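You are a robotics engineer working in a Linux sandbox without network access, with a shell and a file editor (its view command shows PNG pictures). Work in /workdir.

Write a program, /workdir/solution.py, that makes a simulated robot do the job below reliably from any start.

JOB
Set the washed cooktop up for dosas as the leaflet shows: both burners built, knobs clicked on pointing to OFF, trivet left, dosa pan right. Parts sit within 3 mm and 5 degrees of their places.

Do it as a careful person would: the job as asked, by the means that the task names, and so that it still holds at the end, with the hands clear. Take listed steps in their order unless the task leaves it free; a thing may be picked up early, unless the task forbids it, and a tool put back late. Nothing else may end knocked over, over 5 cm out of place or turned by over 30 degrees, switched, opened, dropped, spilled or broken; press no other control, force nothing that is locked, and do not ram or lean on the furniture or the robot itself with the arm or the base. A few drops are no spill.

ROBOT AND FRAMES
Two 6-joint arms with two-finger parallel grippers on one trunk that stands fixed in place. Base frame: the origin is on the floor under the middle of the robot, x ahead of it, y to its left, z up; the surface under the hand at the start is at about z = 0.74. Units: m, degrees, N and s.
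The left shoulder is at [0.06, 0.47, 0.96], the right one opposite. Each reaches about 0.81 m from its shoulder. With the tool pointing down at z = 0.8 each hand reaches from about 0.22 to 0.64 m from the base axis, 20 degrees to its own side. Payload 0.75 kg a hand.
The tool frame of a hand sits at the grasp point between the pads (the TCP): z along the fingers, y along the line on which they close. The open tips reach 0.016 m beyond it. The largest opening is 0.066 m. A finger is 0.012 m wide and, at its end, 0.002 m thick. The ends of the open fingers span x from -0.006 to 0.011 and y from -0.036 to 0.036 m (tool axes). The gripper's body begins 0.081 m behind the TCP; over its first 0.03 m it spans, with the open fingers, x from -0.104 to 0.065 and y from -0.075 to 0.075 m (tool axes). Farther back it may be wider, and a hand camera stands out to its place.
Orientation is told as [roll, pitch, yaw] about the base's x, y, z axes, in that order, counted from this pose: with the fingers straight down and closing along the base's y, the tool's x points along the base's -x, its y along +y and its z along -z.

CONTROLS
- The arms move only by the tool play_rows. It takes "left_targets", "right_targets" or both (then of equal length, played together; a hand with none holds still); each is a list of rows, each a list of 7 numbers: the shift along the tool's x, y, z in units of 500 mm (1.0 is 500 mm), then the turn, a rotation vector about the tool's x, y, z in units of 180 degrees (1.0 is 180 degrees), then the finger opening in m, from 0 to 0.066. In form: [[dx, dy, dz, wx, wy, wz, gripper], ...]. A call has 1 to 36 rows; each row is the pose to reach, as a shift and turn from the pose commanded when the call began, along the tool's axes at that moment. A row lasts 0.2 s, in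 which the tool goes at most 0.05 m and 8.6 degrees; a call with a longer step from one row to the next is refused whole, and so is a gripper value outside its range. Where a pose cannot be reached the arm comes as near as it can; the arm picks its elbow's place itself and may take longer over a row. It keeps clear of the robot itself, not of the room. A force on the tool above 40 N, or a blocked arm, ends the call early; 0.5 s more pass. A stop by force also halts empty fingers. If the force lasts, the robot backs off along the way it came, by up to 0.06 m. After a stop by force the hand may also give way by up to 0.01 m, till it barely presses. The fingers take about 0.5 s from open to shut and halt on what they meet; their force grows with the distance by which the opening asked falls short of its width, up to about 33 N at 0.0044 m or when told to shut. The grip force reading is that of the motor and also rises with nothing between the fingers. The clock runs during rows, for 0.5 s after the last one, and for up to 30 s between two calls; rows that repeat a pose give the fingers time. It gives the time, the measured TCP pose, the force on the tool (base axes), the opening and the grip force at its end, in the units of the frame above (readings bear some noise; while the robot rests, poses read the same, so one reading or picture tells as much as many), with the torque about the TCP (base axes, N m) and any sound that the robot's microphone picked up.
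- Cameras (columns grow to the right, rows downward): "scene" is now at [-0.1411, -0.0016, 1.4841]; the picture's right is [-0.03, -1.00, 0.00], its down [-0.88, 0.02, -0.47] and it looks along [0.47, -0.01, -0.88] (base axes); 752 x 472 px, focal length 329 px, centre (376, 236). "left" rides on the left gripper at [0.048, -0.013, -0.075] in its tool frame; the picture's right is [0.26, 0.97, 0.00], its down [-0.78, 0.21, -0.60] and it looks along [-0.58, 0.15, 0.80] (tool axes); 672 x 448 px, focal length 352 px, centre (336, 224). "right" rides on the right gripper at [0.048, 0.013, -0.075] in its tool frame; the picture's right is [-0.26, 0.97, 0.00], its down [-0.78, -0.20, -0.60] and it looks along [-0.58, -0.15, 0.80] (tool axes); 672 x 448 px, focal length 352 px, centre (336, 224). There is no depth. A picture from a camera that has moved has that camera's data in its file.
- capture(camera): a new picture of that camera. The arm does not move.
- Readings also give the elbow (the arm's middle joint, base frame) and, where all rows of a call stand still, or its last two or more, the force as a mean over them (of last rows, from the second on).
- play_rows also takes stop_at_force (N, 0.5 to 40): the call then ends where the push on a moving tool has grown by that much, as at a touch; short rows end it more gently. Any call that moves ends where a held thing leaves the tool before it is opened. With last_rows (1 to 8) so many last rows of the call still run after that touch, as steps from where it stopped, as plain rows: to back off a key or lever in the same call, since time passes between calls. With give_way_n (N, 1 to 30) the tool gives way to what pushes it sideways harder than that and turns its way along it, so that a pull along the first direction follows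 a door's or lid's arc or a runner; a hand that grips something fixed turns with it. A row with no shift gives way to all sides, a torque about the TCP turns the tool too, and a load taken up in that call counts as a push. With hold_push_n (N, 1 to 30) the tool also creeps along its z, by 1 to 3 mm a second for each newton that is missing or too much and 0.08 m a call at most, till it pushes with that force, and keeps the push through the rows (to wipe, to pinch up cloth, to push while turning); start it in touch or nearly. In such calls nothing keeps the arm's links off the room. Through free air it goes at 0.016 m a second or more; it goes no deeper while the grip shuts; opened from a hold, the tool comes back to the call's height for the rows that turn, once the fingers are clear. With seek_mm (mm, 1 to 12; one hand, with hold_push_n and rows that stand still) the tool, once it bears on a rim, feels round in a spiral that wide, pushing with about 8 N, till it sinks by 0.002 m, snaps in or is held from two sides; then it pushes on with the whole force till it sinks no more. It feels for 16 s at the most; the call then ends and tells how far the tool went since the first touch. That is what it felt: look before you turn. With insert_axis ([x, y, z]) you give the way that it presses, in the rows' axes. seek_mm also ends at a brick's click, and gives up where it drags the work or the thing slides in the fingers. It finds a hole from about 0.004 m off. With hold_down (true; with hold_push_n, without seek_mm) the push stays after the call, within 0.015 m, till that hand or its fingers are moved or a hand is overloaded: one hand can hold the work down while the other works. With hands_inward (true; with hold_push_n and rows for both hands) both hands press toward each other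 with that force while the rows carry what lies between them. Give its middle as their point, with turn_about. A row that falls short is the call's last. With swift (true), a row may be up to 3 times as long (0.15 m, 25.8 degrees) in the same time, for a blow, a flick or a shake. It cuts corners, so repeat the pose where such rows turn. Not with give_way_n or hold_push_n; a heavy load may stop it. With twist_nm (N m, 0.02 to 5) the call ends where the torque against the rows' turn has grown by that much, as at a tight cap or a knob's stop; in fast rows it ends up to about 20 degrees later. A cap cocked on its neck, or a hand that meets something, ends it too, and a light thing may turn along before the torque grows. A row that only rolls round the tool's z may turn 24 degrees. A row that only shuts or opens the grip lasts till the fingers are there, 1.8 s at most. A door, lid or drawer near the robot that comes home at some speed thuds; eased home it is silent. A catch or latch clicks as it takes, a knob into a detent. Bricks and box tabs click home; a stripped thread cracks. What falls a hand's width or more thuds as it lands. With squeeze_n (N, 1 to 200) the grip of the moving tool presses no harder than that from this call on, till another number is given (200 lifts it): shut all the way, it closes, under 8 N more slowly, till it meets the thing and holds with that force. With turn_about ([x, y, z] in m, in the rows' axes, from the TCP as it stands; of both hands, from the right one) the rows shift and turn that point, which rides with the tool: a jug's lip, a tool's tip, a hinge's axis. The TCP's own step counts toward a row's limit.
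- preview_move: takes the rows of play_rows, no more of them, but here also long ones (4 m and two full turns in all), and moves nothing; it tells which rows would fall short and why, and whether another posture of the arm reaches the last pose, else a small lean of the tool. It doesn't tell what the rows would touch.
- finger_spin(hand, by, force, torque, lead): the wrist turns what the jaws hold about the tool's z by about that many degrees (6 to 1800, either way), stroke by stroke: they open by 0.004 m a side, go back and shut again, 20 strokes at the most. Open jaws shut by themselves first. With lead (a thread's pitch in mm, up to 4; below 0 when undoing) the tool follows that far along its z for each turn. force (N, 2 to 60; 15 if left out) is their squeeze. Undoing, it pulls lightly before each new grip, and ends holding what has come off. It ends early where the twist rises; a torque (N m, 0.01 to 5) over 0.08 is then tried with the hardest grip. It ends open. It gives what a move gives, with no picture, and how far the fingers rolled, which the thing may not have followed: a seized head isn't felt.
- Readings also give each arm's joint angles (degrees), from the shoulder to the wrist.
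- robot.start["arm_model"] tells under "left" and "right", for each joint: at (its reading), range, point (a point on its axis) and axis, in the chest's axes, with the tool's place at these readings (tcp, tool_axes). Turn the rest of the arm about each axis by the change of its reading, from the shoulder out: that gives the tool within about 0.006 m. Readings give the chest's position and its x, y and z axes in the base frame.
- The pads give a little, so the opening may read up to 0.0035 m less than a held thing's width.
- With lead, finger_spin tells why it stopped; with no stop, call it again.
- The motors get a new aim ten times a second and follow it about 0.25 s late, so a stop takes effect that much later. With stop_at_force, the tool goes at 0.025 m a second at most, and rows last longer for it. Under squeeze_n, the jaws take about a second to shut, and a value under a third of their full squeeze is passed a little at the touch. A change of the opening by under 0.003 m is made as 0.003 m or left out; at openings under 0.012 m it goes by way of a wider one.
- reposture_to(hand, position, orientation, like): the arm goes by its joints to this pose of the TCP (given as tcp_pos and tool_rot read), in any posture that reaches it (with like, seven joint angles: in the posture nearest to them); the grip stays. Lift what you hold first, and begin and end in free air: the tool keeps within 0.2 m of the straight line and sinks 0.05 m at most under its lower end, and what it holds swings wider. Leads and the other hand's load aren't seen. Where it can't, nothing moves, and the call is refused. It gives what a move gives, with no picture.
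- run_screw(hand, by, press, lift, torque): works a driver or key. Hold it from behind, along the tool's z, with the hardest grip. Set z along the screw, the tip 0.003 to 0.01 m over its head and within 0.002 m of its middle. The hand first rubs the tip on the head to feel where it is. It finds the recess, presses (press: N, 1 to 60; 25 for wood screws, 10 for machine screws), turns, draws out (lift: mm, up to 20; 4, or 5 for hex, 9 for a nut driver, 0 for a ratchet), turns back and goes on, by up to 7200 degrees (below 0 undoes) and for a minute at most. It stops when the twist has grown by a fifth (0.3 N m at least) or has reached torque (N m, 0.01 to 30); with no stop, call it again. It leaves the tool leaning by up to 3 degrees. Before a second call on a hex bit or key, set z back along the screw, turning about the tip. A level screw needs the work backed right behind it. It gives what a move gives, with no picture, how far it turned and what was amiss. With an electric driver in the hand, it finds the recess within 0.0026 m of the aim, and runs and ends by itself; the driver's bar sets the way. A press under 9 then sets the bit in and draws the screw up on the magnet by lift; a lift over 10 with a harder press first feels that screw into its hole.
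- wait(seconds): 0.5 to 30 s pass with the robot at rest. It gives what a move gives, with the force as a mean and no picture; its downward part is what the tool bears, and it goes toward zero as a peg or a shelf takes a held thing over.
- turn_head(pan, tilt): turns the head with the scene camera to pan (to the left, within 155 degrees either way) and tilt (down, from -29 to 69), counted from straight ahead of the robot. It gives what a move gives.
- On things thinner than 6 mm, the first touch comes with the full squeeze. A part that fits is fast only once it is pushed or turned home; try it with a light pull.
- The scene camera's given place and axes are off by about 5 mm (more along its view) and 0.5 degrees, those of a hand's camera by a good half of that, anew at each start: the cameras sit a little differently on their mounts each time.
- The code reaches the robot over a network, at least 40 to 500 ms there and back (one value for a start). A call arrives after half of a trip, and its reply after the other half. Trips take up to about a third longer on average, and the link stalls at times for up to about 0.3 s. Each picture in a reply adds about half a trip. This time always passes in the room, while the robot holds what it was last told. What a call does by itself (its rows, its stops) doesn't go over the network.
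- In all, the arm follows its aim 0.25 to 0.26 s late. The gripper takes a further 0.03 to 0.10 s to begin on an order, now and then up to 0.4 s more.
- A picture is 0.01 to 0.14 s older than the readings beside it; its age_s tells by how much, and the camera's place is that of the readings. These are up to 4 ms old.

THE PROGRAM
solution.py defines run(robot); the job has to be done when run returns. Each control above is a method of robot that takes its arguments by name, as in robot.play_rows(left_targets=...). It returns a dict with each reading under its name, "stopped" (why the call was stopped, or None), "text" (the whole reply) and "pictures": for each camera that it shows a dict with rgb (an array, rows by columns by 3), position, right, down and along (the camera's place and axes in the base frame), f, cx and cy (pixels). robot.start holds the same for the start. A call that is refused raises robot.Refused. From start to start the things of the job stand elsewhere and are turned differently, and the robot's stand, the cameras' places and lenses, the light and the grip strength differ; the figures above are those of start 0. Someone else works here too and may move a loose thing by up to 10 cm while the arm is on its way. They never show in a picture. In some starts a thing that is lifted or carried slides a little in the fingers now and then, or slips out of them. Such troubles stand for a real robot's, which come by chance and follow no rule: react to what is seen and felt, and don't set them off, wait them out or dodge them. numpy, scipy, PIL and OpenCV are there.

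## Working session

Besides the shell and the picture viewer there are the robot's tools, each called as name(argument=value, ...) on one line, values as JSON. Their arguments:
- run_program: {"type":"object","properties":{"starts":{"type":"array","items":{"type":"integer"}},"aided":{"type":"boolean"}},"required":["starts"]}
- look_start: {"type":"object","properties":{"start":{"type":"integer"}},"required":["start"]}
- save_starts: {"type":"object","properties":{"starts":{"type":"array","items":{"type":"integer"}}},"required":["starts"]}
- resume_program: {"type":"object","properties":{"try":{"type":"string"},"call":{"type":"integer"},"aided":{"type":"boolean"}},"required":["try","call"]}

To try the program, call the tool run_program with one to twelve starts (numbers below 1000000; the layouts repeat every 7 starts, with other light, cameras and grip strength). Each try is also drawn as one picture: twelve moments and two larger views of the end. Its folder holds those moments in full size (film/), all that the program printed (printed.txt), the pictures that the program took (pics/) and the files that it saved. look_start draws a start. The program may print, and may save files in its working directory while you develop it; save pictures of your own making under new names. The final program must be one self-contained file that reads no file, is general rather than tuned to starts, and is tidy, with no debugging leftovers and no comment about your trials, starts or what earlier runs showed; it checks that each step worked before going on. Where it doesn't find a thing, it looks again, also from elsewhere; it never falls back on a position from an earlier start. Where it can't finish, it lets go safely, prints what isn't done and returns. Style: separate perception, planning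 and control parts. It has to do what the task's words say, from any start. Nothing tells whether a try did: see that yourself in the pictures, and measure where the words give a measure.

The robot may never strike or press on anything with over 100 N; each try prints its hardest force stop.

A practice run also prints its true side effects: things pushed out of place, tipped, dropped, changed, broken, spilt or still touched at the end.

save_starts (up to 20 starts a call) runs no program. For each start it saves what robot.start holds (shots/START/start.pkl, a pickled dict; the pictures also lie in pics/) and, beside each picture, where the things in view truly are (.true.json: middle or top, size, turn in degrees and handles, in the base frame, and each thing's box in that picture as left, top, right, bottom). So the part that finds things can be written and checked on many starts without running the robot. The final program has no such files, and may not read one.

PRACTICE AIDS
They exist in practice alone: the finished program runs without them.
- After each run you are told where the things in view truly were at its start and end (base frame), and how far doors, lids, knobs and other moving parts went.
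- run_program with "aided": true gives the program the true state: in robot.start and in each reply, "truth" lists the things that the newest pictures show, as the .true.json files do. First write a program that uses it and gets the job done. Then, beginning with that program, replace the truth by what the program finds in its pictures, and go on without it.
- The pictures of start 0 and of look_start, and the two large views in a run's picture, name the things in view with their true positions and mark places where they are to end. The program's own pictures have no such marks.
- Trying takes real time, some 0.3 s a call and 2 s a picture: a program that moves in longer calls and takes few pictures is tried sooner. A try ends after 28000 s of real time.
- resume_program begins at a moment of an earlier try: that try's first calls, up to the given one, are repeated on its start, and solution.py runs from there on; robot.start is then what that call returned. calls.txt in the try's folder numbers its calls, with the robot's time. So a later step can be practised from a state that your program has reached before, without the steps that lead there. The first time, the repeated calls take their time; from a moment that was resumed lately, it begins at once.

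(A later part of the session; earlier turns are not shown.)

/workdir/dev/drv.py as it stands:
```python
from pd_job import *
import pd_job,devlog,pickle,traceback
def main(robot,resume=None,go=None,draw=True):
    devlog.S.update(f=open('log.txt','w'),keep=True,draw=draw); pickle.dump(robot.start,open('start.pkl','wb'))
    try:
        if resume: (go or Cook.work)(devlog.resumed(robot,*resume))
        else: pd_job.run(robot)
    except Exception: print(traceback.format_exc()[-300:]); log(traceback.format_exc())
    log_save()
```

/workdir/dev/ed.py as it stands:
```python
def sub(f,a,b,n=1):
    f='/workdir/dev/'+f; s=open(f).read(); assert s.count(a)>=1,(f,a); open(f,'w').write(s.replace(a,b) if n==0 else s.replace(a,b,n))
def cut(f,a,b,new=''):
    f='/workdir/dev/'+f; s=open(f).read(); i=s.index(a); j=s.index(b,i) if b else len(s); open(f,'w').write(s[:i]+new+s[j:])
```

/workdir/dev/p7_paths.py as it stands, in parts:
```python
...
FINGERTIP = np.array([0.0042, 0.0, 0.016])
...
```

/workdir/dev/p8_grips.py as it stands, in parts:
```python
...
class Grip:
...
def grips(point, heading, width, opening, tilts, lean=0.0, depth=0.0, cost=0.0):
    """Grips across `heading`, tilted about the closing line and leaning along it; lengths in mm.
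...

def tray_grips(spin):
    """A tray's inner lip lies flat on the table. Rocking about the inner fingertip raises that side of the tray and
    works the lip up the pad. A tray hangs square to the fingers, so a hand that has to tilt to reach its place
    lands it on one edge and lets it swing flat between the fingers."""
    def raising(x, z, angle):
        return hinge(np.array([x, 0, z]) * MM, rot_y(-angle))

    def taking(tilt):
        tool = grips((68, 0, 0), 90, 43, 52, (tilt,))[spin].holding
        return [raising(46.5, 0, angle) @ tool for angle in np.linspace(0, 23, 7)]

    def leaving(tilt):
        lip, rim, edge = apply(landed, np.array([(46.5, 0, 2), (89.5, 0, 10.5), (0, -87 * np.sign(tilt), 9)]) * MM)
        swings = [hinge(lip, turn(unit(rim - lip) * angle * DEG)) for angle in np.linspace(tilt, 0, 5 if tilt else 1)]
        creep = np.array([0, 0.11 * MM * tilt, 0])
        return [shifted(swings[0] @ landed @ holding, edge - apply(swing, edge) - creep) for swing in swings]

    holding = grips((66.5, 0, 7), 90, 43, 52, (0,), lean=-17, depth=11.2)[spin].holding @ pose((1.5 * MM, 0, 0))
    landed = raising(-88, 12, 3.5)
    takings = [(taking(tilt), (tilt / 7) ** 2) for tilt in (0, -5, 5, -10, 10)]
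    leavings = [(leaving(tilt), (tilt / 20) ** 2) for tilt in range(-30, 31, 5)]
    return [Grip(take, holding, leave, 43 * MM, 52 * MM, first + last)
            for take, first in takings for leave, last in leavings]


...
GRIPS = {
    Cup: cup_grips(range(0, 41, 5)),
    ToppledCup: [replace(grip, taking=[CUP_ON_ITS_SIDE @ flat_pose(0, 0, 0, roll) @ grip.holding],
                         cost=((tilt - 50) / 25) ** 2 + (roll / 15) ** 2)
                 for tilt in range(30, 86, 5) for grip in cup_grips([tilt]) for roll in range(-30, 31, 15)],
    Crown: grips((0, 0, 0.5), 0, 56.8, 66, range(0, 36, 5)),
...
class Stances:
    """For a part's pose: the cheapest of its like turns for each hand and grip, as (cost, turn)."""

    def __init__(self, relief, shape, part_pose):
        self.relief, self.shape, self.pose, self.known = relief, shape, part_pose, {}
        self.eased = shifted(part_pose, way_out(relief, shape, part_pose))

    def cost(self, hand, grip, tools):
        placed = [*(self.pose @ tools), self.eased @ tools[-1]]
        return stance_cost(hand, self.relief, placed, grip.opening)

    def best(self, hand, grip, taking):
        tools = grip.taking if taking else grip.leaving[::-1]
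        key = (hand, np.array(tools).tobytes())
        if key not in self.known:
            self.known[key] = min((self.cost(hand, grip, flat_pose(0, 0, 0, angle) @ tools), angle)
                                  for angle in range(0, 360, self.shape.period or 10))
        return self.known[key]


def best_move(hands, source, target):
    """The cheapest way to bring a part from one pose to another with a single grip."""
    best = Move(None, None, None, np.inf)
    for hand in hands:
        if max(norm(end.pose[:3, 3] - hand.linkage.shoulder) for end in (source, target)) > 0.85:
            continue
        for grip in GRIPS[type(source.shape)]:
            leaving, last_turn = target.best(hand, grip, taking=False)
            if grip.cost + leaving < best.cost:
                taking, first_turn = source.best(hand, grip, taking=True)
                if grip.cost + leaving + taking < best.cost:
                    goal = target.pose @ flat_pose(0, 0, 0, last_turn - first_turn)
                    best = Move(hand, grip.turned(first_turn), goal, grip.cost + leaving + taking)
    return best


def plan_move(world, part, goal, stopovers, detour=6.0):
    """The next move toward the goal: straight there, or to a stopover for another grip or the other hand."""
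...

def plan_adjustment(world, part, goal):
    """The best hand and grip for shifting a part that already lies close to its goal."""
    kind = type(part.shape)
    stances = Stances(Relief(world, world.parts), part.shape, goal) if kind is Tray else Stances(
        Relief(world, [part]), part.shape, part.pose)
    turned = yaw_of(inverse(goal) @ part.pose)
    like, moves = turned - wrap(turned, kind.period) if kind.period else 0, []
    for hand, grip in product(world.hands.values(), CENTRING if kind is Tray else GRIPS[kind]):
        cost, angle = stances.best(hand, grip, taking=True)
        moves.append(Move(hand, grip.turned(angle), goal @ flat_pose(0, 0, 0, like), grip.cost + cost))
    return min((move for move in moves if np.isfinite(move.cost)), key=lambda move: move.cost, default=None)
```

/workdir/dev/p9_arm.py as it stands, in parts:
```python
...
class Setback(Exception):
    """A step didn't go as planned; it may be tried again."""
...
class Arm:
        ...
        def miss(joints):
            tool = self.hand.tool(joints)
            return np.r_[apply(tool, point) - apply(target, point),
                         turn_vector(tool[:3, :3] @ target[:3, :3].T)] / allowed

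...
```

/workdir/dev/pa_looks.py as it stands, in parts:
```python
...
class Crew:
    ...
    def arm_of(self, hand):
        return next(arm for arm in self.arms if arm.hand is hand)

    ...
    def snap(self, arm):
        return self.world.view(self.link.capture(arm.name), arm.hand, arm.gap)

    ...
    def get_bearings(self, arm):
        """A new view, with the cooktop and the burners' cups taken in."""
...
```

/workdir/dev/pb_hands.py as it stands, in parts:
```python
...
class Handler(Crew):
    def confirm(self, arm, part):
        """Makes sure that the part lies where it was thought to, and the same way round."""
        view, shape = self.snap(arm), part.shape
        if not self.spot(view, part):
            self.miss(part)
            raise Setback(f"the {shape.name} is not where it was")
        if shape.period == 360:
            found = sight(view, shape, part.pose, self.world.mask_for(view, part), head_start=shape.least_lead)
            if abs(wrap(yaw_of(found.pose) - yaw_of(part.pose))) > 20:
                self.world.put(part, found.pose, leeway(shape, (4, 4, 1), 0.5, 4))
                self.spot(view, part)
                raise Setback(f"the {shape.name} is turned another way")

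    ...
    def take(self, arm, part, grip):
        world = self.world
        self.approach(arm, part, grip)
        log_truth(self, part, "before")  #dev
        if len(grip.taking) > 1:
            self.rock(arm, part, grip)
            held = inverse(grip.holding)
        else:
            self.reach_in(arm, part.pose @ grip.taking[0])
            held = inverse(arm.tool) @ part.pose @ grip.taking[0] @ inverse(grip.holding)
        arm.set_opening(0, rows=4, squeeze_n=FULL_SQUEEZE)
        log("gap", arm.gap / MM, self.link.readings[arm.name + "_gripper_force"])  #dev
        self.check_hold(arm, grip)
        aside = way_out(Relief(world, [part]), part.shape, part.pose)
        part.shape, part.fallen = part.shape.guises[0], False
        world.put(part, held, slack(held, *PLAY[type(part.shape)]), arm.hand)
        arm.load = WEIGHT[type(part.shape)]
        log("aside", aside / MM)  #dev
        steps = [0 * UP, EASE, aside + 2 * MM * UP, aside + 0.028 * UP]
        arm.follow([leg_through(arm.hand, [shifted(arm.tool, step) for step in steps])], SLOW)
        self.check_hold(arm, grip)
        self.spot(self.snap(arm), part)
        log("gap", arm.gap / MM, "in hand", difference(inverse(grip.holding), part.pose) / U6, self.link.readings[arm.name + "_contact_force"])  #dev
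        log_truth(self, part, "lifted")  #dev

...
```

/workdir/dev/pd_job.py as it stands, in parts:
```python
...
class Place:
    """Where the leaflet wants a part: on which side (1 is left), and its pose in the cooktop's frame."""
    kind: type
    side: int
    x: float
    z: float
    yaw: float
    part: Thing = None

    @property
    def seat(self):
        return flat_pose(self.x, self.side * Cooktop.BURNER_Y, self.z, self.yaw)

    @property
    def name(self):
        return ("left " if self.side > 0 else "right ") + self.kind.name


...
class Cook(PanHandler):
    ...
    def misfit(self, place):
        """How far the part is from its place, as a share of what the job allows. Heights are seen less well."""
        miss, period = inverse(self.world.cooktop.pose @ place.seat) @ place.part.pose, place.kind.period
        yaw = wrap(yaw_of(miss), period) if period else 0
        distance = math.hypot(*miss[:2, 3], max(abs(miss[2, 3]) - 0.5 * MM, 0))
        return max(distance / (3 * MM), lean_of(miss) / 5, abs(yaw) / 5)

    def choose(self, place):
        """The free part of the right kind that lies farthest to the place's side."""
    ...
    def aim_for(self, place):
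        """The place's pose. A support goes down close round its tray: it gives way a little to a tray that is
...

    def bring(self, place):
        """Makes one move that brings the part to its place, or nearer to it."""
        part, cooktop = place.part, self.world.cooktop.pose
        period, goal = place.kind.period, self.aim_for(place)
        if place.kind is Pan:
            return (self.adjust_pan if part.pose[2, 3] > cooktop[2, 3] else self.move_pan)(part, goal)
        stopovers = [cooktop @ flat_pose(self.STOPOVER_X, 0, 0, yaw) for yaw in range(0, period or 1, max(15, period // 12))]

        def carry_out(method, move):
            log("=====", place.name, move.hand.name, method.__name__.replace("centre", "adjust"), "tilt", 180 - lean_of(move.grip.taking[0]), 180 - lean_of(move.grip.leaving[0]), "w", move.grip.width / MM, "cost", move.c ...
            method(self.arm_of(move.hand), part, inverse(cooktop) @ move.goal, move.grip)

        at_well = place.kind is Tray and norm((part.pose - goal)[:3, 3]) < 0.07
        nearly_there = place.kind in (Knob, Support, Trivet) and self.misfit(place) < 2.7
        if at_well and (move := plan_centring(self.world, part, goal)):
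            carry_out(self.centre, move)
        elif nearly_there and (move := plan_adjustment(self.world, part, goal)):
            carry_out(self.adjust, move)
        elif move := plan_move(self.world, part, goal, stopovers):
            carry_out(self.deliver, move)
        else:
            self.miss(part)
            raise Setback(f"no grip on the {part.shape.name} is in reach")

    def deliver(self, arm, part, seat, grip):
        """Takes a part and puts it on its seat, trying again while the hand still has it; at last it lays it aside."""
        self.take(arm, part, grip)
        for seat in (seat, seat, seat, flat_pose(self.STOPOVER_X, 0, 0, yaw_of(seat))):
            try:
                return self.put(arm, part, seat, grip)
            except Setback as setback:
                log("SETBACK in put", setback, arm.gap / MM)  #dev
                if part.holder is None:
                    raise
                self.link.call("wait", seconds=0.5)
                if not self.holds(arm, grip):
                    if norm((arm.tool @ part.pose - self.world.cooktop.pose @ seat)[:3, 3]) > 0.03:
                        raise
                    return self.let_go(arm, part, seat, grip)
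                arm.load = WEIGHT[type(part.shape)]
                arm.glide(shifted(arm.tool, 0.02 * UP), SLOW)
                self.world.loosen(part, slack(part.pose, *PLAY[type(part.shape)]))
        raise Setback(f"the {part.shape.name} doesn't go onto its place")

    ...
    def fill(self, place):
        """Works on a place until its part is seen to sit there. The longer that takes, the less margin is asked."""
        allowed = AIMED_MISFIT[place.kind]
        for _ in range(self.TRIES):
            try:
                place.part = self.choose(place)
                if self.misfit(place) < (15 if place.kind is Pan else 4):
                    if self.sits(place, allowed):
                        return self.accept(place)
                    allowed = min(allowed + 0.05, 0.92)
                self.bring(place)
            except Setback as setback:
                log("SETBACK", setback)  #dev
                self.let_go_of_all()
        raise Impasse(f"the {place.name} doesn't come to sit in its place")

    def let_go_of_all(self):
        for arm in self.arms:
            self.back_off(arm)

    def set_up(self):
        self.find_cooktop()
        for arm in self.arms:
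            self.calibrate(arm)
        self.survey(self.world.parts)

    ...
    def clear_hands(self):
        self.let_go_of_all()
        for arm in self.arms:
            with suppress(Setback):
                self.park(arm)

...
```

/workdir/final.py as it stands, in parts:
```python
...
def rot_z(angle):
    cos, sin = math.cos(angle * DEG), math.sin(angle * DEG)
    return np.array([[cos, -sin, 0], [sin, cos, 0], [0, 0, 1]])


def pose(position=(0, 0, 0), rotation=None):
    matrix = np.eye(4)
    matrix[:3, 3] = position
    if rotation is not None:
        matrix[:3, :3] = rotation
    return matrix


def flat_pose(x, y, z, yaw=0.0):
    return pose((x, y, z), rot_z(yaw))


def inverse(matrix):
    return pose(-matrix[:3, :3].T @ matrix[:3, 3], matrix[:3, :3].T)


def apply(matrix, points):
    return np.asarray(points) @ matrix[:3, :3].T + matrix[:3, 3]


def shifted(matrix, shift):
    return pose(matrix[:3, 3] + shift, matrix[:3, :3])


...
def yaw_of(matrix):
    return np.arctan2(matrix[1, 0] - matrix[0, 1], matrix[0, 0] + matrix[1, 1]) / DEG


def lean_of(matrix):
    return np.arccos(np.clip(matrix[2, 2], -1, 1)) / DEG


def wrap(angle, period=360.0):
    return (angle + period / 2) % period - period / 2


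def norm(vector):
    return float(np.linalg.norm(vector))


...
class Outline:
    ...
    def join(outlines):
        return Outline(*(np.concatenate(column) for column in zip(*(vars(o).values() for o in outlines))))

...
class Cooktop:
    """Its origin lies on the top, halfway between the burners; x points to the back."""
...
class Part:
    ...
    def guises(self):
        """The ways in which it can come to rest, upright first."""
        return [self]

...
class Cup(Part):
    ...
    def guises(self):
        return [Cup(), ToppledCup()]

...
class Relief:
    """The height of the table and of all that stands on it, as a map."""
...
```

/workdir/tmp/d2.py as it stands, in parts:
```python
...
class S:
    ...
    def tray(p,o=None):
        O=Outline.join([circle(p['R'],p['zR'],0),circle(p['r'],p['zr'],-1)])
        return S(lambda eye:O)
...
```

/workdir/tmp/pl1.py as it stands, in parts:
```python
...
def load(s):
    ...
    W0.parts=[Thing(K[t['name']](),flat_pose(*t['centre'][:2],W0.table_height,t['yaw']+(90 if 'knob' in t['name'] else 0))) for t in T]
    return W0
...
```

```bash
cd /workdir/dev; python3 - <<'E'
from ed import *
sub('p8_grips.py','def tray_grips(spin):','def tray_grips(spin, in_well=False):')
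sub('p8_grips.py','''    lands it on one edge and lets it swing flat between the fingers."""''','''    lands it on one edge and lets it swing flat between the fingers. In a well there is room under the lip, and the
    outer fingertip rests on the cooktop."""''')
sub('p8_grips.py','''    takings = [(taking(tilt), (tilt / 7) ** 2) for tilt in (0, -5, 5, -10, 10)]
''','''    takings = [(taking(tilt), (tilt / 7) ** 2) for tilt in (0, -5, 5, -10, 10)]
    if in_well:
        takings = [(grip.taking, grip.cost)
                   for grip in grips((66.5, 0, -7.6), 90, 43, 52, range(-40, 41, 5), lean=-17)[spin::2]]
''')
sub('p8_grips.py','''    """For a part's pose: the cheapest of its like turns for each hand and grip, as (cost, turn)."""

    def __init__(self, relief, shape, part_pose):
        self.relief, self.shape, self.pose, self.known = relief, shape, part_pose, {}
''','''    """For a part's pose: the cheapest of its like turns for each hand and grip, as (cost, turn).
    Turns far beyond `easy_turn` cost more."""

    def __init__(self, relief, shape, part_pose, easy_turn=np.inf):
        self.relief, self.shape, self.pose, self.easy_turn, self.known = relief, shape, part_pose, easy_turn, {}
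''')
sub('p8_grips.py','''            self.known[key] = min((self.cost(hand, grip, flat_pose(0, 0, 0, angle) @ tools), angle)
                                  for angle in range(0, 360, self.shape.period or 10))''','''            self.known[key] = min(
                (self.cost(hand, grip, flat_pose(0, 0, 0, angle) @ tools) + (wrap(angle) / self.easy_turn) ** 2, angle)
                for angle in range(0, 360, self.shape.period or 10))''')
sub('p8_grips.py','def best_move(hands, source, target):','def best_move(hands, source, target, choice=None):')
sub('p8_grips.py','for grip in GRIPS[type(source.shape)]:','for grip in choice or GRIPS[type(source.shape)]:')
sub('p8_grips.py','def plan_adjustment(world, part, goal):','''def off_well(world, part):
    """Where a tray that lies over a well is from the middle of that well; None for anything else."""
    x, y, z = (inverse(world.cooktop.pose) @ part.pose)[:3, 3]
    off = np.array([x, y - np.sign(y) * Cooktop.BURNER_Y, 0])
    return off if type(part.shape) is Tray and math.hypot(norm(off), z) < 0.07 else None


def plan_reseating(world, tray, goal):
    """A move that lifts a tray out of a well and lays it in again. Off the middle, its rim drops into the well
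    and catches there; on the opposite side it stands high enough to be gripped."""
    relief, (x, y, _) = Relief(world, [tray]), off_well(world, tray)
    level = flat_pose(*tray.pose[:2, 3], world.cooktop.pose[2, 3], yaw_of(world.cooktop.pose) + math.atan2(y, x) / DEG)
    best = best_move(world.hands.values(), Stances(relief, tray.shape, level, easy_turn=40),
                     Stances(relief, tray.shape, goal), tray_grips(0, in_well=True) + tray_grips(1, in_well=True))
    if best.grip is None:
        return None
    return replace(best, grip=replace(best.grip, taking=[inverse(tray.pose) @ level @ best.grip.taking[0]]))


def plan_adjustment(world, part, goal):''')
sub('pb_hands.py','''        """Makes sure that the part lies where it was thought to, and the same way round."""
        view, shape = self.snap(arm), part.shape
''','''        """Makes sure that the part lies where it was thought to, and the same way round.
        Of a tray in a well the look from above has told more than one from close by would."""
        if off_well(self.world, part) is not None:
            return self.get_bearings(arm)
        view, shape = self.snap(arm), part.shape
''')
sub('pb_hands.py','''        part.shape, part.fallen = part.shape.guises[0], False
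''','''        part.shape, part.fallen = part.shape.guises[0], False
        droop = max(part.pose[2, 3] - apply(arm.tool @ held, part.shape.skin)[:, 2].min(), 0)
''')
sub('pb_hands.py','aside + 0.028 * UP]','aside + (0.028 + droop) * UP]')
cut('pd_job.py','    def bring(self, place):','    def deliver(','''    def ways(self, place, goal):
        """The ways to move a part toward its goal, the gentlest first, each as a method and its plan."""
        world, part, period = self.world, place.part, place.kind.period
        if (off := off_well(world, part)) is not None:
            place.pushes += 1
            if norm(off) < 5.5 * MM and place.pushes < 5:
                yield self.centre, plan_adjustment(world, part, goal)
            place.pushes = 0
            yield self.deliver, plan_reseating(world, part, goal)
        elif place.kind in (Knob, Support, Trivet) and self.misfit(place) < 2.7:
            yield self.adjust, plan_adjustment(world, part, goal)
        stopovers = [world.cooktop.pose @ flat_pose(self.STOPOVER_X, 0, 0, yaw)
                     for yaw in range(0, period or 1, max(15, period // 12))]
        yield self.deliver, plan_move(world, part, goal, stopovers)

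    def bring(self, place):
        """Makes one move that brings the part to its place, or nearer to it."""
        part, cooktop, goal = place.part, self.world.cooktop.pose, self.aim_for(place)
        if place.kind is Pan:
            return (self.adjust_pan if part.pose[2, 3] > cooktop[2, 3] else self.move_pan)(part, goal)
        for method, move in self.ways(place, goal):
            if move is not None:
                log("=====", place.name, move.hand.name, "" if method == self.deliver else "adjust", "tilt", 180 - lean_of(part.pose @ move.grip.taking[0]), 180 - lean_of(move.grip.leaving[0]), "w", move.grip.width / MM, "cost", move.cost, "goal", (inverse(cooktop) @ move.goal)[:3, 3] / MM, yaw_of(inverse(cooktop) @ move.goal))  #dev
                return method(self.arm_of(move.hand), part, inverse(cooktop) @ move.goal, move.grip)
        self.miss(part)
        raise Setback(f"no grip on the {part.shape.name} is in reach")

''')
sub('pd_job.py','''    part: Thing = None
''','''    part: Thing = None
    pushes: int = 0
''')
sub('pd_job.py','if self.misfit(place) < (15 if place.kind is Pan else 4):','if norm((place.part.pose - self.aim_for(place))[:3, 3]) < 0.07:')
E
cat > ../tmp/t_dirs.py <<'E'
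import sys; sys.path.insert(0,'/workdir/dev')
from drv import *
import glob,time
for run in ('073_start45','073_start46'):
    ck=sorted(glob.glob(f'/workdir/runs/{run}/state_*.pkl'))[2]
    c=pickle.load(open(ck,'rb'))[1]
    for place in c.places[2:4]:
        part=c.choose(place); goal=c.aim_for(place); old=part.pose
        for d in (0.009,0.025,0.05):
            out=[];t=time.time()
            for a in range(0,360,45):
                part.pose=shifted(goal,d*rot_z(a)[:,0])
                m=plan_reseating(c.world,part,goal)
                if m is None: out.append('--'); continue
                T=part.pose@m.grip.taking[0]; v=apply(T,FINGERTIP)-part.pose[:3,3]
                out.append('%s%d/%d/%d'%(m.hand.name[0],m.cost,wrap(math.atan2(v[1],v[0])/DEG-a),180-lean_of(T)))
            print(run,place.name,d,' '.join(out),'%.1fs'%((time.time()-t)/8))
        part.pose=old
E
python3 ../tmp/t_dirs.py
```

```text
073_start45 left drip tray 0.009 l7/30/34 l5/10/29 l5/-10/29 l6/-40/29 l5/20/29 l5/0/29 l6/-20/34 l8/-60/34 0.4s
073_start45 left drip tray 0.025 l7/40/34 l5/0/34 l5/-20/29 l6/-40/29 l5/20/29 l5/-9/29 l6/-30/34 l9/-60/38 0.4s
073_start45 left drip tray 0.05 l11/70/38 l12/70/42 l11/89/29 l9/89/22 l10/-89/26 l17/-129/34 l11/-70/38 l12/-90/42 0.4s
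073_start45 right drip tray 0.009 r2/-19/26 r3/30/26 r1/0/22 r1/0/22 r2/0/22 r2/10/22 r1/9/19 r2/9/22 0.7s
073_start45 right drip tray 0.025 r2/-29/26 r3/40/26 r2/0/26 r1/0/19 r1/0/19 r2/10/19 r1/-10/19 r2/-20/22 0.7s
073_start45 right drip tray 0.05 r7/-69/34 r7/70/34 r8/79/29 r7/69/34 r6/90/16 r6/90/17 r7/-90/19 r8/-80/29 0.9s
073_start46 left drip tray 0.009 l7/39/38 l5/9/34 l5/-9/34 l6/-39/34 l6/29/29 l6/0/34 l6/-19/34 l8/-49/38 0.4s
073_start46 left drip tray 0.025 l8/49/38 l6/9/34 l5/-9/29 l6/-29/34 l5/19/29 l5/-10/29 l7/-29/34 l10/-59/38 0.4s
073_start46 left drip tray 0.05 l11/69/42 l13/69/42 l12/100/34 l10/80/22 l10/79/26 l16/-120/34 l14/-69/42 l12/-69/42 0.4s
073_start46 right drip tray 0.009 r8/-40/38 r9/59/34 r6/20/34 r6/0/34 r6/-30/34 r7/39/34 r6/10/34 r6/-9/34 0.4s
073_start46 right drip tray 0.025 r9/-50/38 r10/59/38 r7/20/38 r6/10/34 r6/-20/34 r7/39/29 r6/10/29 r6/-9/34 0.3s
073_start46 right drip tray 0.05 r12/-70/42 r13/69/42 r12/70/42 r17/120/34 r10/89/26 r10/-90/26 r13/-99/34 r15/-69/42 0.4s
```

```bash
cd /workdir; cat > tmp/t_off.py <<'E'
import sys; sys.path.insert(0,'/workdir/dev')
from drv import *
def go(robot):
    c=Cook(robot); c.set_up(); rng=np.random.default_rng(int(abs(robot.start['left_tcp_pos'][0])*1e4)); c.TRIES=7
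    for place in c.places[:2]: c.fill(place)
    for place in c.places[2:4]:
        try:
            part=place.part=c.choose(place); goal=c.aim_for(place)
            m=plan_move(c.world,part,goal,[]); arm=c.arm_of(m.hand)
            d=rng.choice([0.008,0.01,0.015,0.025,0.045]); a=rng.uniform(-180,180)
            seat=inverse(c.world.cooktop.pose)@shifted(m.goal,d*rot_z(a)[:,0]+min(d/4,0.011)*UP)
            c.deliver(arm,part,seat,m.grip); n=devlog.S['n']
            c.fill(place); print(place.name,d,round(a),'ok after',devlog.S['n']-n,'calls')
        except (Setback,Impasse,AttributeError) as e: print(place.name,d,a,e); c.let_go_of_all()
    c.clear_hands()
def run(robot):
    pd_job.run=go; main(robot,draw=False)
E
cp tmp/t_off.py solution.py
```

```text
(no output)
```

run_program(starts=[0,1,2,3], aided=true)

```text
start 0: the program ran to its end; ended at 698 s after 267 calls; force stops 0; side effects: none; picture: runs/075_start0/film.png
truly, at the start (base frame, m): burner cup middle [0.351, 0.064, 0.777], turned -77.0 degrees; washed drip tray middle [0.29, 0.222, 0.747], turned -92.0 degrees; brass burner crown middle [0.352, -0.121, 0.748], turned -120.0 degrees; washed pan support middle [0.586, 0.337, 0.755], turned -59.0 degrees; burner cup middle [0.34, -0.023, 0.776], turned -108.0 degrees; washed drip tray middle [0.32, -0.55, 0.747], turned -99.0 degrees; brass burner crown middle [0.257, -0.075, 0.748], turned -92.0 degrees; washed pan support middle [0.412, 0.473, 0.755], turned -39.0 degrees; washed trivet middle [0.291, -0.299, 0.745], turned -61.0 degrees; washed dosa pan middle [0.672, -0.513, 0.753], turned 2.0 degrees; cooktop knob middle [0.249, 0.061, 0.756], turned -30.0 degrees; cooktop knob middle [0.232, -0.158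, 0.756], turned -165.0 degrees
truly, at the end (base frame, m): burner cup middle [0.585, 0.084, 0.8], turned -128.0 degrees; washed drip tray middle [0.586, 0.084, 0.83], turned -73.0 degrees; brass burner crown middle [0.352, -0.121, 0.748], turned -120.0 degrees; washed pan support middle [0.586, 0.337, 0.755], turned -59.0 degrees; burner cup middle [0.585, -0.185, 0.8], turned -55.0 degrees; washed drip tray middle [0.586, -0.185, 0.83], turned -176.0 degrees; brass burner crown middle [0.257, -0.075, 0.748], turned -92.0 degrees; washed pan support middle [0.412, 0.473, 0.755], turned -39.0 degrees; washed trivet middle [0.291, -0.299, 0.745], turned -61.0 degrees; washed dosa pan middle [0.672, -0.513, 0.753], turned 2.0 degrees; cooktop knob middle [0.249, 0.061, 0.756], turned -30.0 degrees; cooktop knob middle [0.232, -0.158, 0.756], turned -165.0 degrees
left drip tray 0.045 -177 ok after 39 calls
right drip tray 0.008 -173 ok after 106 calls

start 1: the program ran to its end; ended at 624 s after 243 calls; force stops 0; side effects: none; picture: runs/075_start1/film.png
truly, at the start (base frame, m): burner cup middle [0.344, 0.085, 0.776], turned -83.0 degrees; washed drip tray middle [0.289, 0.223, 0.747], turned -90.0 degrees; brass burner crown middle [0.353, -0.101, 0.748], turned -107.0 degrees; washed pan support middle [0.608, 0.325, 0.755], turned -50.0 degrees; burner cup middle [0.347, -0.003, 0.776], turned -85.0 degrees; washed drip tray middle [0.308, -0.495, 0.747], turned -98.0 degrees; brass burner crown middle [0.241, -0.068, 0.748], turned -107.0 degrees; washed pan support middle [0.329, 0.466, 0.755], turned -42.0 degrees; washed trivet middle [0.339, -0.311, 0.745], turned -91.0 degrees; washed dosa pan middle [0.62, -0.458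, 0.753], turned -3.0 degrees; cooktop knob middle [0.235, 0.076, 0.756], turned -50.0 degrees; cooktop knob middle [0.351, -0.191, 0.756], turned -138.0 degrees
truly, at the end (base frame, m): burner cup middle [0.585, 0.085, 0.8], turned -108.0 degrees; washed drip tray middle [0.583, 0.086, 0.83], turned -55.0 degrees; brass burner crown middle [0.353, -0.101, 0.748], turned -107.0 degrees; washed pan support middle [0.608, 0.325, 0.755], turned -50.0 degrees; burner cup middle [0.585, -0.185, 0.8], turned -76.0 degrees; washed drip tray middle [0.584, -0.185, 0.83], turned 139.0 degrees; brass burner crown middle [0.241, -0.068, 0.748], turned -107.0 degrees; washed pan support middle [0.329, 0.466, 0.755], turned -42.0 degrees; washed trivet middle [0.339, -0.311, 0.745], turned -91.0 degrees; washed dosa pan middle [0.62, -0.458, 0.753], turned -3.0 degrees; cooktop knob middle [0.235, 0.076, 0.756], turned -50.0 degrees; cooktop knob middle [0.351, -0.191, 0.756], turned -138.0 degrees
left drip tray 0.025 32 ok after 75 calls
right drip tray 0.025 122 ok after 42 calls

start 2: the program ran to its end; ended at 427 s after 165 calls; force stops 0; side effects: none; picture: runs/075_start2/film.png
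truly, at the start (base frame, m): burner cup middle [0.385, 0.119, 0.776], turned -100.0 degrees; washed drip tray middle [0.328, 0.26, 0.747], turned -88.0 degrees; brass burner crown middle [0.384, -0.092, 0.748], turned -91.0 degrees; washed pan support middle [0.646, 0.378, 0.755], turned -80.0 degrees; burner cup middle [0.39, 0.034, 0.776], turned -87.0 degrees; washed drip tray middle [0.327, -0.429, 0.747], turned -85.0 degrees; brass burner crown middle [0.261, -0.017, 0.748], turned -84.0 degrees; washed pan support middle [0.396, 0.511, 0.755], turned -36.0 degrees; washed trivet middle [0.314, -0.242, 0.745], turned -110.0 degrees; washed dosa pan middle [0.645, -0.43, 0.753], turned -12.0 degrees; cooktop knob middle [0.3, 0.107, 0.756], turned -21.0 degrees; cooktop knob middle [0.289, -0.121, 0.756], turned -160.0 degrees
truly, at the end (base frame, m): burner cup middle [0.635, 0.135, 0.8], turned -130.0 degrees; washed drip tray middle [0.636, 0.134, 0.83], turned 27.0 degrees; brass burner crown middle [0.384, -0.092, 0.748], turned -91.0 degrees; washed pan support middle [0.646, 0.378, 0.755], turned -80.0 degrees; burner cup middle [0.635, -0.135, 0.8], turned -68.0 degrees; washed drip tray middle [0.488, 0.003, 0.842], turned -36.0 degrees; brass burner crown middle [0.261, -0.017, 0.748], turned -84.0 degrees; washed pan support middle [0.396, 0.511, 0.755], turned -36.0 degrees; washed trivet middle [0.314, -0.242, 0.745], turned -110.0 degrees; washed dosa pan middle [0.645, -0.43, 0.753], turned -12.0 degrees; cooktop knob middle [0.3, 0.107, 0.756], turned -21.0 degrees; cooktop knob middle [0.289, -0.121, 0.756], turned -160.0 degrees
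left drip tray 0.025 137 ok after 24 calls
right drip tray 0.045 1.243798462040786 the right drip tray doesn't come to sit in its place

start 3: the program ran to its end; ended at 754 s after 270 calls; force stops 0; side effects: none; picture: runs/075_start3/film.png
truly, at the start (base frame, m): burner cup middle [0.321, 0.06, 0.776], turned -89.0 degrees; washed drip tray middle [0.28, 0.222, 0.747], turned -91.0 degrees; brass burner crown middle [0.354, -0.118, 0.748], turned -124.0 degrees; washed pan support middle [0.704, 0.391, 0.755], turned -58.0 degrees; burner cup middle [0.351, -0.016, 0.777], turned -91.0 degrees; washed drip tray middle [0.287, -0.525, 0.747], turned -97.0 degrees; brass burner crown middle [0.229, -0.074, 0.748], turned -80.0 degrees; washed pan support middle [0.37, 0.474, 0.755], turned -35.0 degrees; washed trivet middle [0.28, -0.293, 0.745], turned -90.0 degrees; washed dosa pan middle [0.615, -0.484, 0.753], turned -17.0 degrees; cooktop knob middle [0.237, 0.041, 0.756], turned -27.0 degrees; cooktop knob middle [0.232, -0.176, 0.756], turned -172.0 degrees
truly, at the end (base frame, m): burner cup middle [0.585, 0.084, 0.8], turned -109.0 degrees; washed drip tray middle [0.585, 0.085, 0.83], turned -93.0 degrees; brass burner crown middle [0.354, -0.118, 0.748], turned -124.0 degrees; washed pan support middle [0.704, 0.391, 0.755], turned -58.0 degrees; burner cup middle [0.585, -0.185, 0.8], turned -40.0 degrees; washed drip tray middle [0.586, -0.185, 0.83], turned -69.0 degrees; brass burner crown middle [0.229, -0.074, 0.748], turned -80.0 degrees; washed pan support middle [0.37, 0.474, 0.755], turned -35.0 degrees; washed trivet middle [0.28, -0.293, 0.745], turned -90.0 degrees; washed dosa pan middle [0.615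, -0.484, 0.753], turned -17.0 degrees; cooktop knob middle [0.237, 0.041, 0.756], turned -27.0 degrees; cooktop knob middle [0.232, -0.176, 0.756], turned -172.0 degrees
left drip tray 0.008 23 ok after 76 calls
right drip tray 0.015 124 ok after 62 calls
```

```bash
cd /workdir; grep -h "=====\|SETBACK\|MISFIT.*tray\|TRUTH left Tray\|\] gap\|MISSING\|found Tray\|at grip" runs/075_start2/log.txt | awk -F'[][ ]' '($2>=95)' | cut -c1-170 | head -60
```

```text
[99 262s] MISFIT left drip tray [-17.59  11.52   7.04] lean 0.191 yaw 0
[99 262s] TRUTH left Tray [617. 147. 837.] z [830. 845.] yaw 60 tilt 0 | est-true [ 0.06 -3.7   1.31] dyaw 0 lean 0.216
[99 262s] ===== left drip tray left  tilt 34.1 36.1 w 43 cost 7.97 goal [  0.  135.  -10.9] 110
[105 277s] at grip [-0.12  0.16 -0.98  0.02  0.08 -0.19] dz 0.914
[106 278s] gap 43.7 30.1
[108 282s] gap 43.7 in hand [ 0.36  0.11 -1.01 -0.03  0.   -0.2 ] [0.7, -2.0, -0.5]
[110 286s] gap 43.7 in hand [ 2.87  2.25 -1.87  1.18 -0.99 -2.35] [-10.0, 6.0, -3.4]
[121 312s] MISFIT left drip tray [ 1.04 -1.22  0.27] lean 0.115 yaw 0
[121 312s] TRUTH left Tray [636. 134. 830.] z [823. 837.] yaw 27 tilt 0 | est-true [-0.43 -3.54  1.74] dyaw 0 lean 0.0927
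[128 330s] at grip [-0.46 -0.62  0.64 -0.01 -0.15 -0.24] dz -0.636
[132 341s] gap 42.9 29.4
[134 344s] gap 42.9 in hand [-1.23 -0.39  1.32 -0.19  1.1  -0.75] [2.0, 0.5, -0.7]
[134 344s] SETBACK in put there is no clear way 42.9
[136 348s] SETBACK in put there is no clear way 42.9
[138 351s] SETBACK in put there is no clear way 42.9
[142 360s] gap 42.9 in hand [-1.16 -0.38  1.38 -0.29  1.33 -0.69] [2.1, 1.3, 0.0]
[150 376s] MISSING drip tray [485.98  -2.3  835.08]
[150 376s] SETBACK no grip on the drip tray is in reach
[152 383s] found Tray [488.39  -0.05 835.21] -0.00186 0.63 2.02 False
[152 383s] MISSING drip tray [488.39  -0.05 835.21]
[152 383s] SETBACK no grip on the drip tray is in reach
[155 396s] found Tray [488.32   0.47 835.41] 0.00363 0.792 1.91 False
[155 396s] MISSING drip tray [488.32   0.47 835.41]
[155 396s] SETBACK no grip on the drip tray is in reach
[157 400s] found Tray [488.38   0.29 835.53] 0.00237 0.787 1.89 False
[157 400s] MISSING drip tray [488.38   0.29 835.53]
[157 400s] SETBACK no grip on the drip tray is in reach
[159 403s] found Tray [487.99   0.55 835.51] 0.00157 0.726 1.93 False
[159 403s] MISSING drip tray [487.99   0.55 835.51]
[159 403s] SETBACK no grip on the drip tray is in reach
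[161 407s] found Tray [485.19  -0.78 834.25] -7.99e-06 0.212 1.97 False
[161 407s] MISSING drip tray [485.19  -0.78 834.25]
[161 407s] SETBACK no grip on the drip tray is in reach
[164 420s] found Tray [488.53   0.15 834.36] -0.00347 0.658 1.98 False
[164 420s] MISSING drip tray [488.53   0.15 834.36]
[164 420s] SETBACK no grip on the drip tray is in reach
```

```bash
cd /workdir; for s in 0 1 3; do echo "-- $s"; grep -h "=====.*tray\|SETBACK\|MISFIT.*tray\|\] gap [0-9.]* [0-9]\|MISSING" runs/075_start$s/log.txt | awk -F'[][ ]' '($2>=85)' | cut -c1-110; done
```

```text
-- 0
[87 254s] gap 41.7 32.1
[100 284s] MISFIT left drip tray [-41.62  -5.71  12.69] lean 0.264 yaw 0
[100 284s] ===== left drip tray left  tilt 29.9 36.1 w 43 cost 9.18 goal [  0.  135.  -10.9] 180
[107 301s] gap 42.9 33
[121 331s] MISFIT left drip tray [-4.05 -0.18  0.21] lean 0.167 yaw 0
[121 331s] ===== left drip tray left adjust tilt 30.2 30 w 66 cost 2.39 goal [  0.  135.  -10.9] 0
[137 372s] MISFIT left drip tray [ 1.26 -0.67 -0.03] lean 0.274 yaw 0
[147 401s] gap 41.7 32.4
[163 442s] MISFIT right drip tray [-7.97 -0.96  2.83] lean 0.302 yaw 0
[163 442s] ===== right drip tray right  tilt 22.5 25.3 w 43 cost 2.61 goal [   0.  -135.   -10.9] 110
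[169 455s] gap 42.5 33.1
[185 500s] MISFIT right drip tray [11.11  0.66 -0.82] lean 0.647 yaw 0
[185 500s] ===== right drip tray right  tilt 26 25.3 w 43 cost 2.98 goal [   0.  -135.   -10.9] 130
[191 512s] gap 44.5 32.7
[192 515s] SETBACK the grip doesn't hold
[193 518s] MISSING drip tray [ 593.48 -186.23  865.46]
[199 532s] MISFIT right drip tray [15.7  -2.59 -2.22] lean 14.5 yaw 0
[199 532s] ===== right drip tray right  tilt 26 25.3 w 43 cost 2.67 goal [   0.  -135.   -10.9] 130
[206 546s] gap 41.7 33.2
[207 549s] SETBACK the grip doesn't hold
[208 552s] MISSING drip tray [ 597.21 -193.3   859.44]
[214 564s] MISFIT right drip tray [18.13 -2.02 -6.95] lean 14.6 yaw 0
[214 564s] ===== right drip tray right  tilt 26 25.3 w 43 cost 2.89 goal [   0.  -135.   -10.9] 120
[220 576s] gap 41.3 32.7
[221 579s] SETBACK the grip doesn't hold
[222 581s] MISSING drip tray [ 596.81 -190.33  859.08]
[228 594s] MISFIT right drip tray [18.27 -0.38 -0.95] lean 10.7 yaw 0
[228 594s] ===== right drip tray right  tilt 26 25.3 w 43 cost 3.03 goal [  -0.  -135.   -10.9] 130
[234 606s] gap 42.1 33.2
[240 619s] SETBACK in put the grip doesn't hold 39
[241 620s] SETBACK the grip doesn't hold
[242 623s] MISSING drip tray [ 592.12 -190.21  856.62]
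[248 640s] MISFIT right drip tray [ 4.41 -0.43 -3.14] lean 10.9 yaw 0
[248 640s] ===== right drip tray right adjust tilt 9.96 20 w 66 cost 0.985 goal [   0.  -135.   -10.9] 0
[266 692s] MISFIT right drip tray [ 1.56 -0.33  0.73] lean 0.0475 yaw 0
-- 1
[92 257s] gap 42.1 26.9
[99 274s] SETBACK in put the drip tray doesn't go down 39.4
[104 287s] MISFIT left drip tray [23.64  8.23  8.27] lean 0.547 yaw 0
[104 287s] ===== left drip tray left  tilt 34.1 32.2 w 43 cost 6.55 goal [  0.  135.  -10.9] 20
[110 303s] gap 42.6 26.5
[126 336s] MISFIT left drip tray [ 10.08 -11.57   2.12] lean 4.24 yaw 0
[126 336s] ===== left drip tray left  tilt 38.4 32.2 w 43 cost 7.91 goal [  0.  135.  -10.9] -90
[132 349s] gap 43.3 27.2
[134 353s] SETBACK stopped in row 10 (left hand): the held thing left the tool; the commanded pose is now the 
[134 353s] MISSING drip tray [586.01  74.2  892.95]
[140 367s] MISFIT left drip tray [  3.46 -10.99   3.97] lean 5.45 yaw 0
[140 367s] ===== left drip tray left  tilt 34.1 32.2 w 43 cost 7.01 goal [ -0.  135.  -10.9] -80
[146 381s] gap 43 27.2
[161 415s] MISFIT left drip tray [4.32 0.5  0.27] lean 0.147 yaw 0
[161 415s] ===== left drip tray left adjust tilt 30.1 30 w 66 cost 2.1 goal [  0.  135.  -10.9] 0
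[177 456s] MISFIT left drip tray [-1.37  0.61  0.21] lean 0.0875 yaw 0
[188 486s] gap 42 26.6
[202 518s] MISFIT right drip tray [-6.   19.06  7.19] lean 0.845 yaw 0
[202 518s] ===== right drip tray right  tilt 22.5 22.8 w 43 cost 1.88 goal [  -0.  -135.   -10.9] -30
[209 534s] gap 43.1 26.8
[225 570s] MISFIT right drip tray [-2.23 -1.89  0.08] lean 0.0837 yaw 0
[225 570s] ===== right drip tray right adjust tilt 15 15 w 66 cost 0.82 goal [  -0.  -135.   -10.9] 0
[242 618s] MISFIT right drip tray [-0.61  1.11  0.06] lean 0.114 yaw 0
-- 3
[92 283s] gap 42.3 27.2
[106 320s] MISFIT left drip tray [7.84 2.67 2.97] lean 0.512 yaw 0
[106 320s] ===== left drip tray left  tilt 34.1 32.2 w 43 cost 5.95 goal [  0.  135.  -10.9] 30
[113 340s] gap 44 27.3
[128 381s] MISFIT left drip tray [ 4.21 -4.69 -0.35] lean 0.143 yaw 0
[128 381s] ===== left drip tray left  tilt 34.1 36.1 w 43 cost 7.71 goal [  0.  135.  -10.9] -100
[135 400s] gap 43.5 27.4
[144 421s] SETBACK in put stopped in row 21 (left hand): the held thing left the tool; the commanded pose is n
[149 435s] MISFIT left drip tray [-1.68 -3.09  0.9 ] lean 0.258 yaw 0
[149 435s] ===== left drip tray left adjust tilt 29.9 30 w 66 cost 2.06 goal [  0.  135.  -10.9] 0
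[165 480s] MISFIT left drip tray [ 1.9  -0.76  0.92] lean 0.233 yaw 0
[165 480s] ===== left drip tray left adjust tilt 30.1 30 w 66 cost 2.06 goal [ -0.  135.  -10.9] 0
[180 523s] MISFIT left drip tray [0.12 0.09 0.94] lean 0.337 yaw 0
[190 554s] gap 41 26.8
[210 607s] MISFIT right drip tray [-5.06 13.53  3.66] lean 1.52 yaw 0
[210 607s] ===== right drip tray right  tilt 22.5 25.3 w 43 cost 1.96 goal [   0.  -135.   -10.9] -30
[217 626s] gap 43 27.5
[230 657s] MISFIT right drip tray [-2.56 -0.62  0.9 ] lean 0.603 yaw 0
[230 657s] ===== right drip tray right adjust tilt 15 15 w 66 cost 0.933 goal [  -0.  -135.   -10.9] 0
[251 705s] MISFIT right drip tray [1.38 1.28 0.91] lean 0.695 yaw 0
[251 705s] ===== right drip tray right adjust tilt 15.3 15 w 66 cost 0.931 goal [  -0.  -135.   -10.9] 0
[269 747s] MISFIT right drip tray [ 0.99  0.26 -0.13] lean 0.609 yaw 0
```

```bash
cd /workdir; cat > tmp/t_map.py <<'E'
import sys; sys.path.insert(0,'/workdir/dev')
from drv import *
import glob,time,p8_grips
def off(world,part):
    x, y, z = (inverse(world.cooktop.pose) @ part.pose)[:3, 3]
    return np.array([x, y - np.sign(y) * Cooktop.BURNER_Y, 0])
p8_grips.off_well=off
run=sys.argv[1]
ck=sorted(glob.glob(f'/workdir/runs/{run}/state_*.pkl'))[2]
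c=pickle.load(open(ck,'rb'))[1]; C=c.world.cooktop.pose; print(run,C[:3,3])
for x in np.arange(0.06,-0.21,-0.03):
    out=[]
    for y in np.arange(0.24,-0.25,-0.03):
        place=c.places[2 if y>=0 else 3]; part=c.choose(place); goal=c.aim_for(place); old=part.pose
        part.pose=C@flat_pose(x,y,0,0); d=norm(off(c.world,part))
        m=plan_reseating(c.world,part,goal) if d<0.115 else None
        s='w' if m else ''
        if not m: s='m' if plan_move(c.world,part,goal,[]) else '.'
        out.append(s); part.pose=old
    print('%5.2f'%x,' '.join(out))
E
(python3 tmp/t_map.py 073_start46 > tmp/m1.txt &  python3 tmp/t_map.py 073_start45 > tmp/m2.txt; wait); cat tmp/m1.txt tmp/m2.txt; python3 - <<'E'
import pickle
L=pickle.load(open('/workdir/runs/075_start0/log.pkl','rb'))
for n in (191,192,193,206,207,220,221,234,235,236,238,240): print(n,L[n-1][0],L[n-1][2].get('right_finger_gap'))
E
grep "TRUTH\|INHAND" runs/075_start0/log.txt | awk -F'[][ ]' '($2>=163 && $2<=248)' | cut -c1-150
```

```text
073_start46 [0.63 0.   0.84]
 0.06 . w w w w . . . . . . . w w w w .
 0.03 w w w w w w w . . . w w w w w w w
 0.00 w w w w w w w w . w w w w w w w w
-0.03 w w w w w w w w . w w w w w w w w
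-0.06 m w w w w w w . . . w w w w w w m
-0.09 m m w w w w . . . . . w w w w m m
-0.12 m m m m m m m . . . m m m m m m m
-0.15 m m m m m m m m . m m m m m m m m
-0.18 m m m m m m m m m m m m m m m m m
-0.21 m m m m m m m m m m m m m m m m m
073_start45 [ 0.58 -0.05  0.84]
 0.06 . w w w w w . . . . w w w w w w m
 0.03 w w w w w w w . . w w w w w w w w
 0.00 w w w w w w w w . w w w w w w w w
-0.03 w w w w w w w w . w w w w w w w w
-0.06 m w w w w w w . . m w w w w w w m
-0.09 m m w w w w . . . m m w w w w m m
-0.12 m m m m m m m . . m m m m m m m m
-0.15 m m m m m m m m . m m m m m m m m
-0.18 m m m m m m m m . m m m m m m m m
-0.21 m m m m m m m m m m m m m m m m m
191 play_rows 0.0445
192 play_rows 0.0328
193 play_rows 0.0335
206 play_rows 0.0417
207 play_rows 0.0328
220 play_rows 0.0413
221 play_rows 0.0335
234 play_rows 0.0421
235 play_rows 0.0417
236 capture None
238 capture None
240 capture None
[163 442s] TRUTH left Tray [ 578. -186.  833.] z [821. 845.] yaw 111 tilt 3 | est-true [ 6.92 -1.6   0.61] dyaw 0 lean 0.338
[167 450s] TRUTH before Tray [ 578. -186.  833.] z [821. 845.] yaw 111 tilt 3 | est-true [ 7.01 -1.65  0.82] dyaw 0 lean 0.326
[171 458s] INHAND lifted true [ 9.88 63.47 -6.34] est [  1.03  62.68 -13.  ]
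[171 458s] TRUTH lifted Tray [ 579. -187.  882.] z [871. 894.] yaw 110 tilt 3 | est-true [  5.05 -11.74   5.03] dyaw 0 lean 8.11
[176 475s] INHAND hover true [ 9.67 64.25 -6.55] est [  1.77  62.25 -14.5 ]
[176 475s] TRUTH hover Tray [ 591. -189.  865.] z [841. 889.] yaw 37 tilt 9 | est-true [-3.34 -2.37  5.5 ] dyaw 0 lean 14.8
[180 483s] INHAND down true [11.56 63.09 -8.9 ] est [  1.77  62.25 -14.5 ]
[180 483s] TRUTH down Tray [ 598. -184.  837.] z [821. 854.] yaw 37 tilt 5 | est-true [-4.18 -2.47  2.19] dyaw 0 lean 15.8
[185 500s] TRUTH left Tray [ 599. -184.  833.] z [814. 852.] yaw 38 tilt 6 | est-true [ 5.05 -2.07 -2.71] dyaw 0 lean 0.617
[189 507s] TRUTH before Tray [ 599. -184.  833.] z [814. 852.] yaw 38 tilt 6 | est-true [ 5.17 -2.19 -2.81] dyaw 0 lean 0.601
[199 532s] TRUTH left Tray [ 599. -188.  833.] z [813. 853.] yaw 47 tilt 6 | est-true [ 9.89 -1.15 -4.87] dyaw 0 lean 14.5
[204 541s] TRUTH before Tray [ 599. -188.  833.] z [813. 853.] yaw 47 tilt 6 | est-true [ 9.9  -1.2  -4.87] dyaw 0 lean 14.5
[214 564s] TRUTH left Tray [ 599. -188.  833.] z [813. 853.] yaw 49 tilt 6 | est-true [11.62  1.08 -9.38] dyaw 0 lean 14.6
[218 571s] TRUTH before Tray [ 599. -188.  833.] z [813. 853.] yaw 49 tilt 6 | est-true [11.65  1.18 -9.45] dyaw 0 lean 14.6
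[228 594s] TRUTH left Tray [ 598. -187.  833.] z [814. 852.] yaw 51 tilt 6 | est-true [14.15 -0.09 -3.31] dyaw 0 lean 10.7
[232 601s] TRUTH before Tray [ 598. -187.  833.] z [814. 852.] yaw 51 tilt 6 | est-true [14.15 -0.12 -3.38] dyaw 0 lean 10.7
[236 609s] INHAND lifted true [ 11.26 -61.9   -0.54] est [  9.31 -61.81 -13.67]
[236 609s] TRUTH lifted Tray [ 601. -187.  885.] z [862. 908.] yaw 50 tilt 7 | est-true [ 7.92 -3.8   7.76] dyaw 0 lean 17.9
[248 640s] TRUTH left Tray [ 588. -186.  830.] z [823. 838.] yaw -176 tilt 0 | est-true [10.29 -1.34 -2.45] dyaw 0 lean 10.8
```

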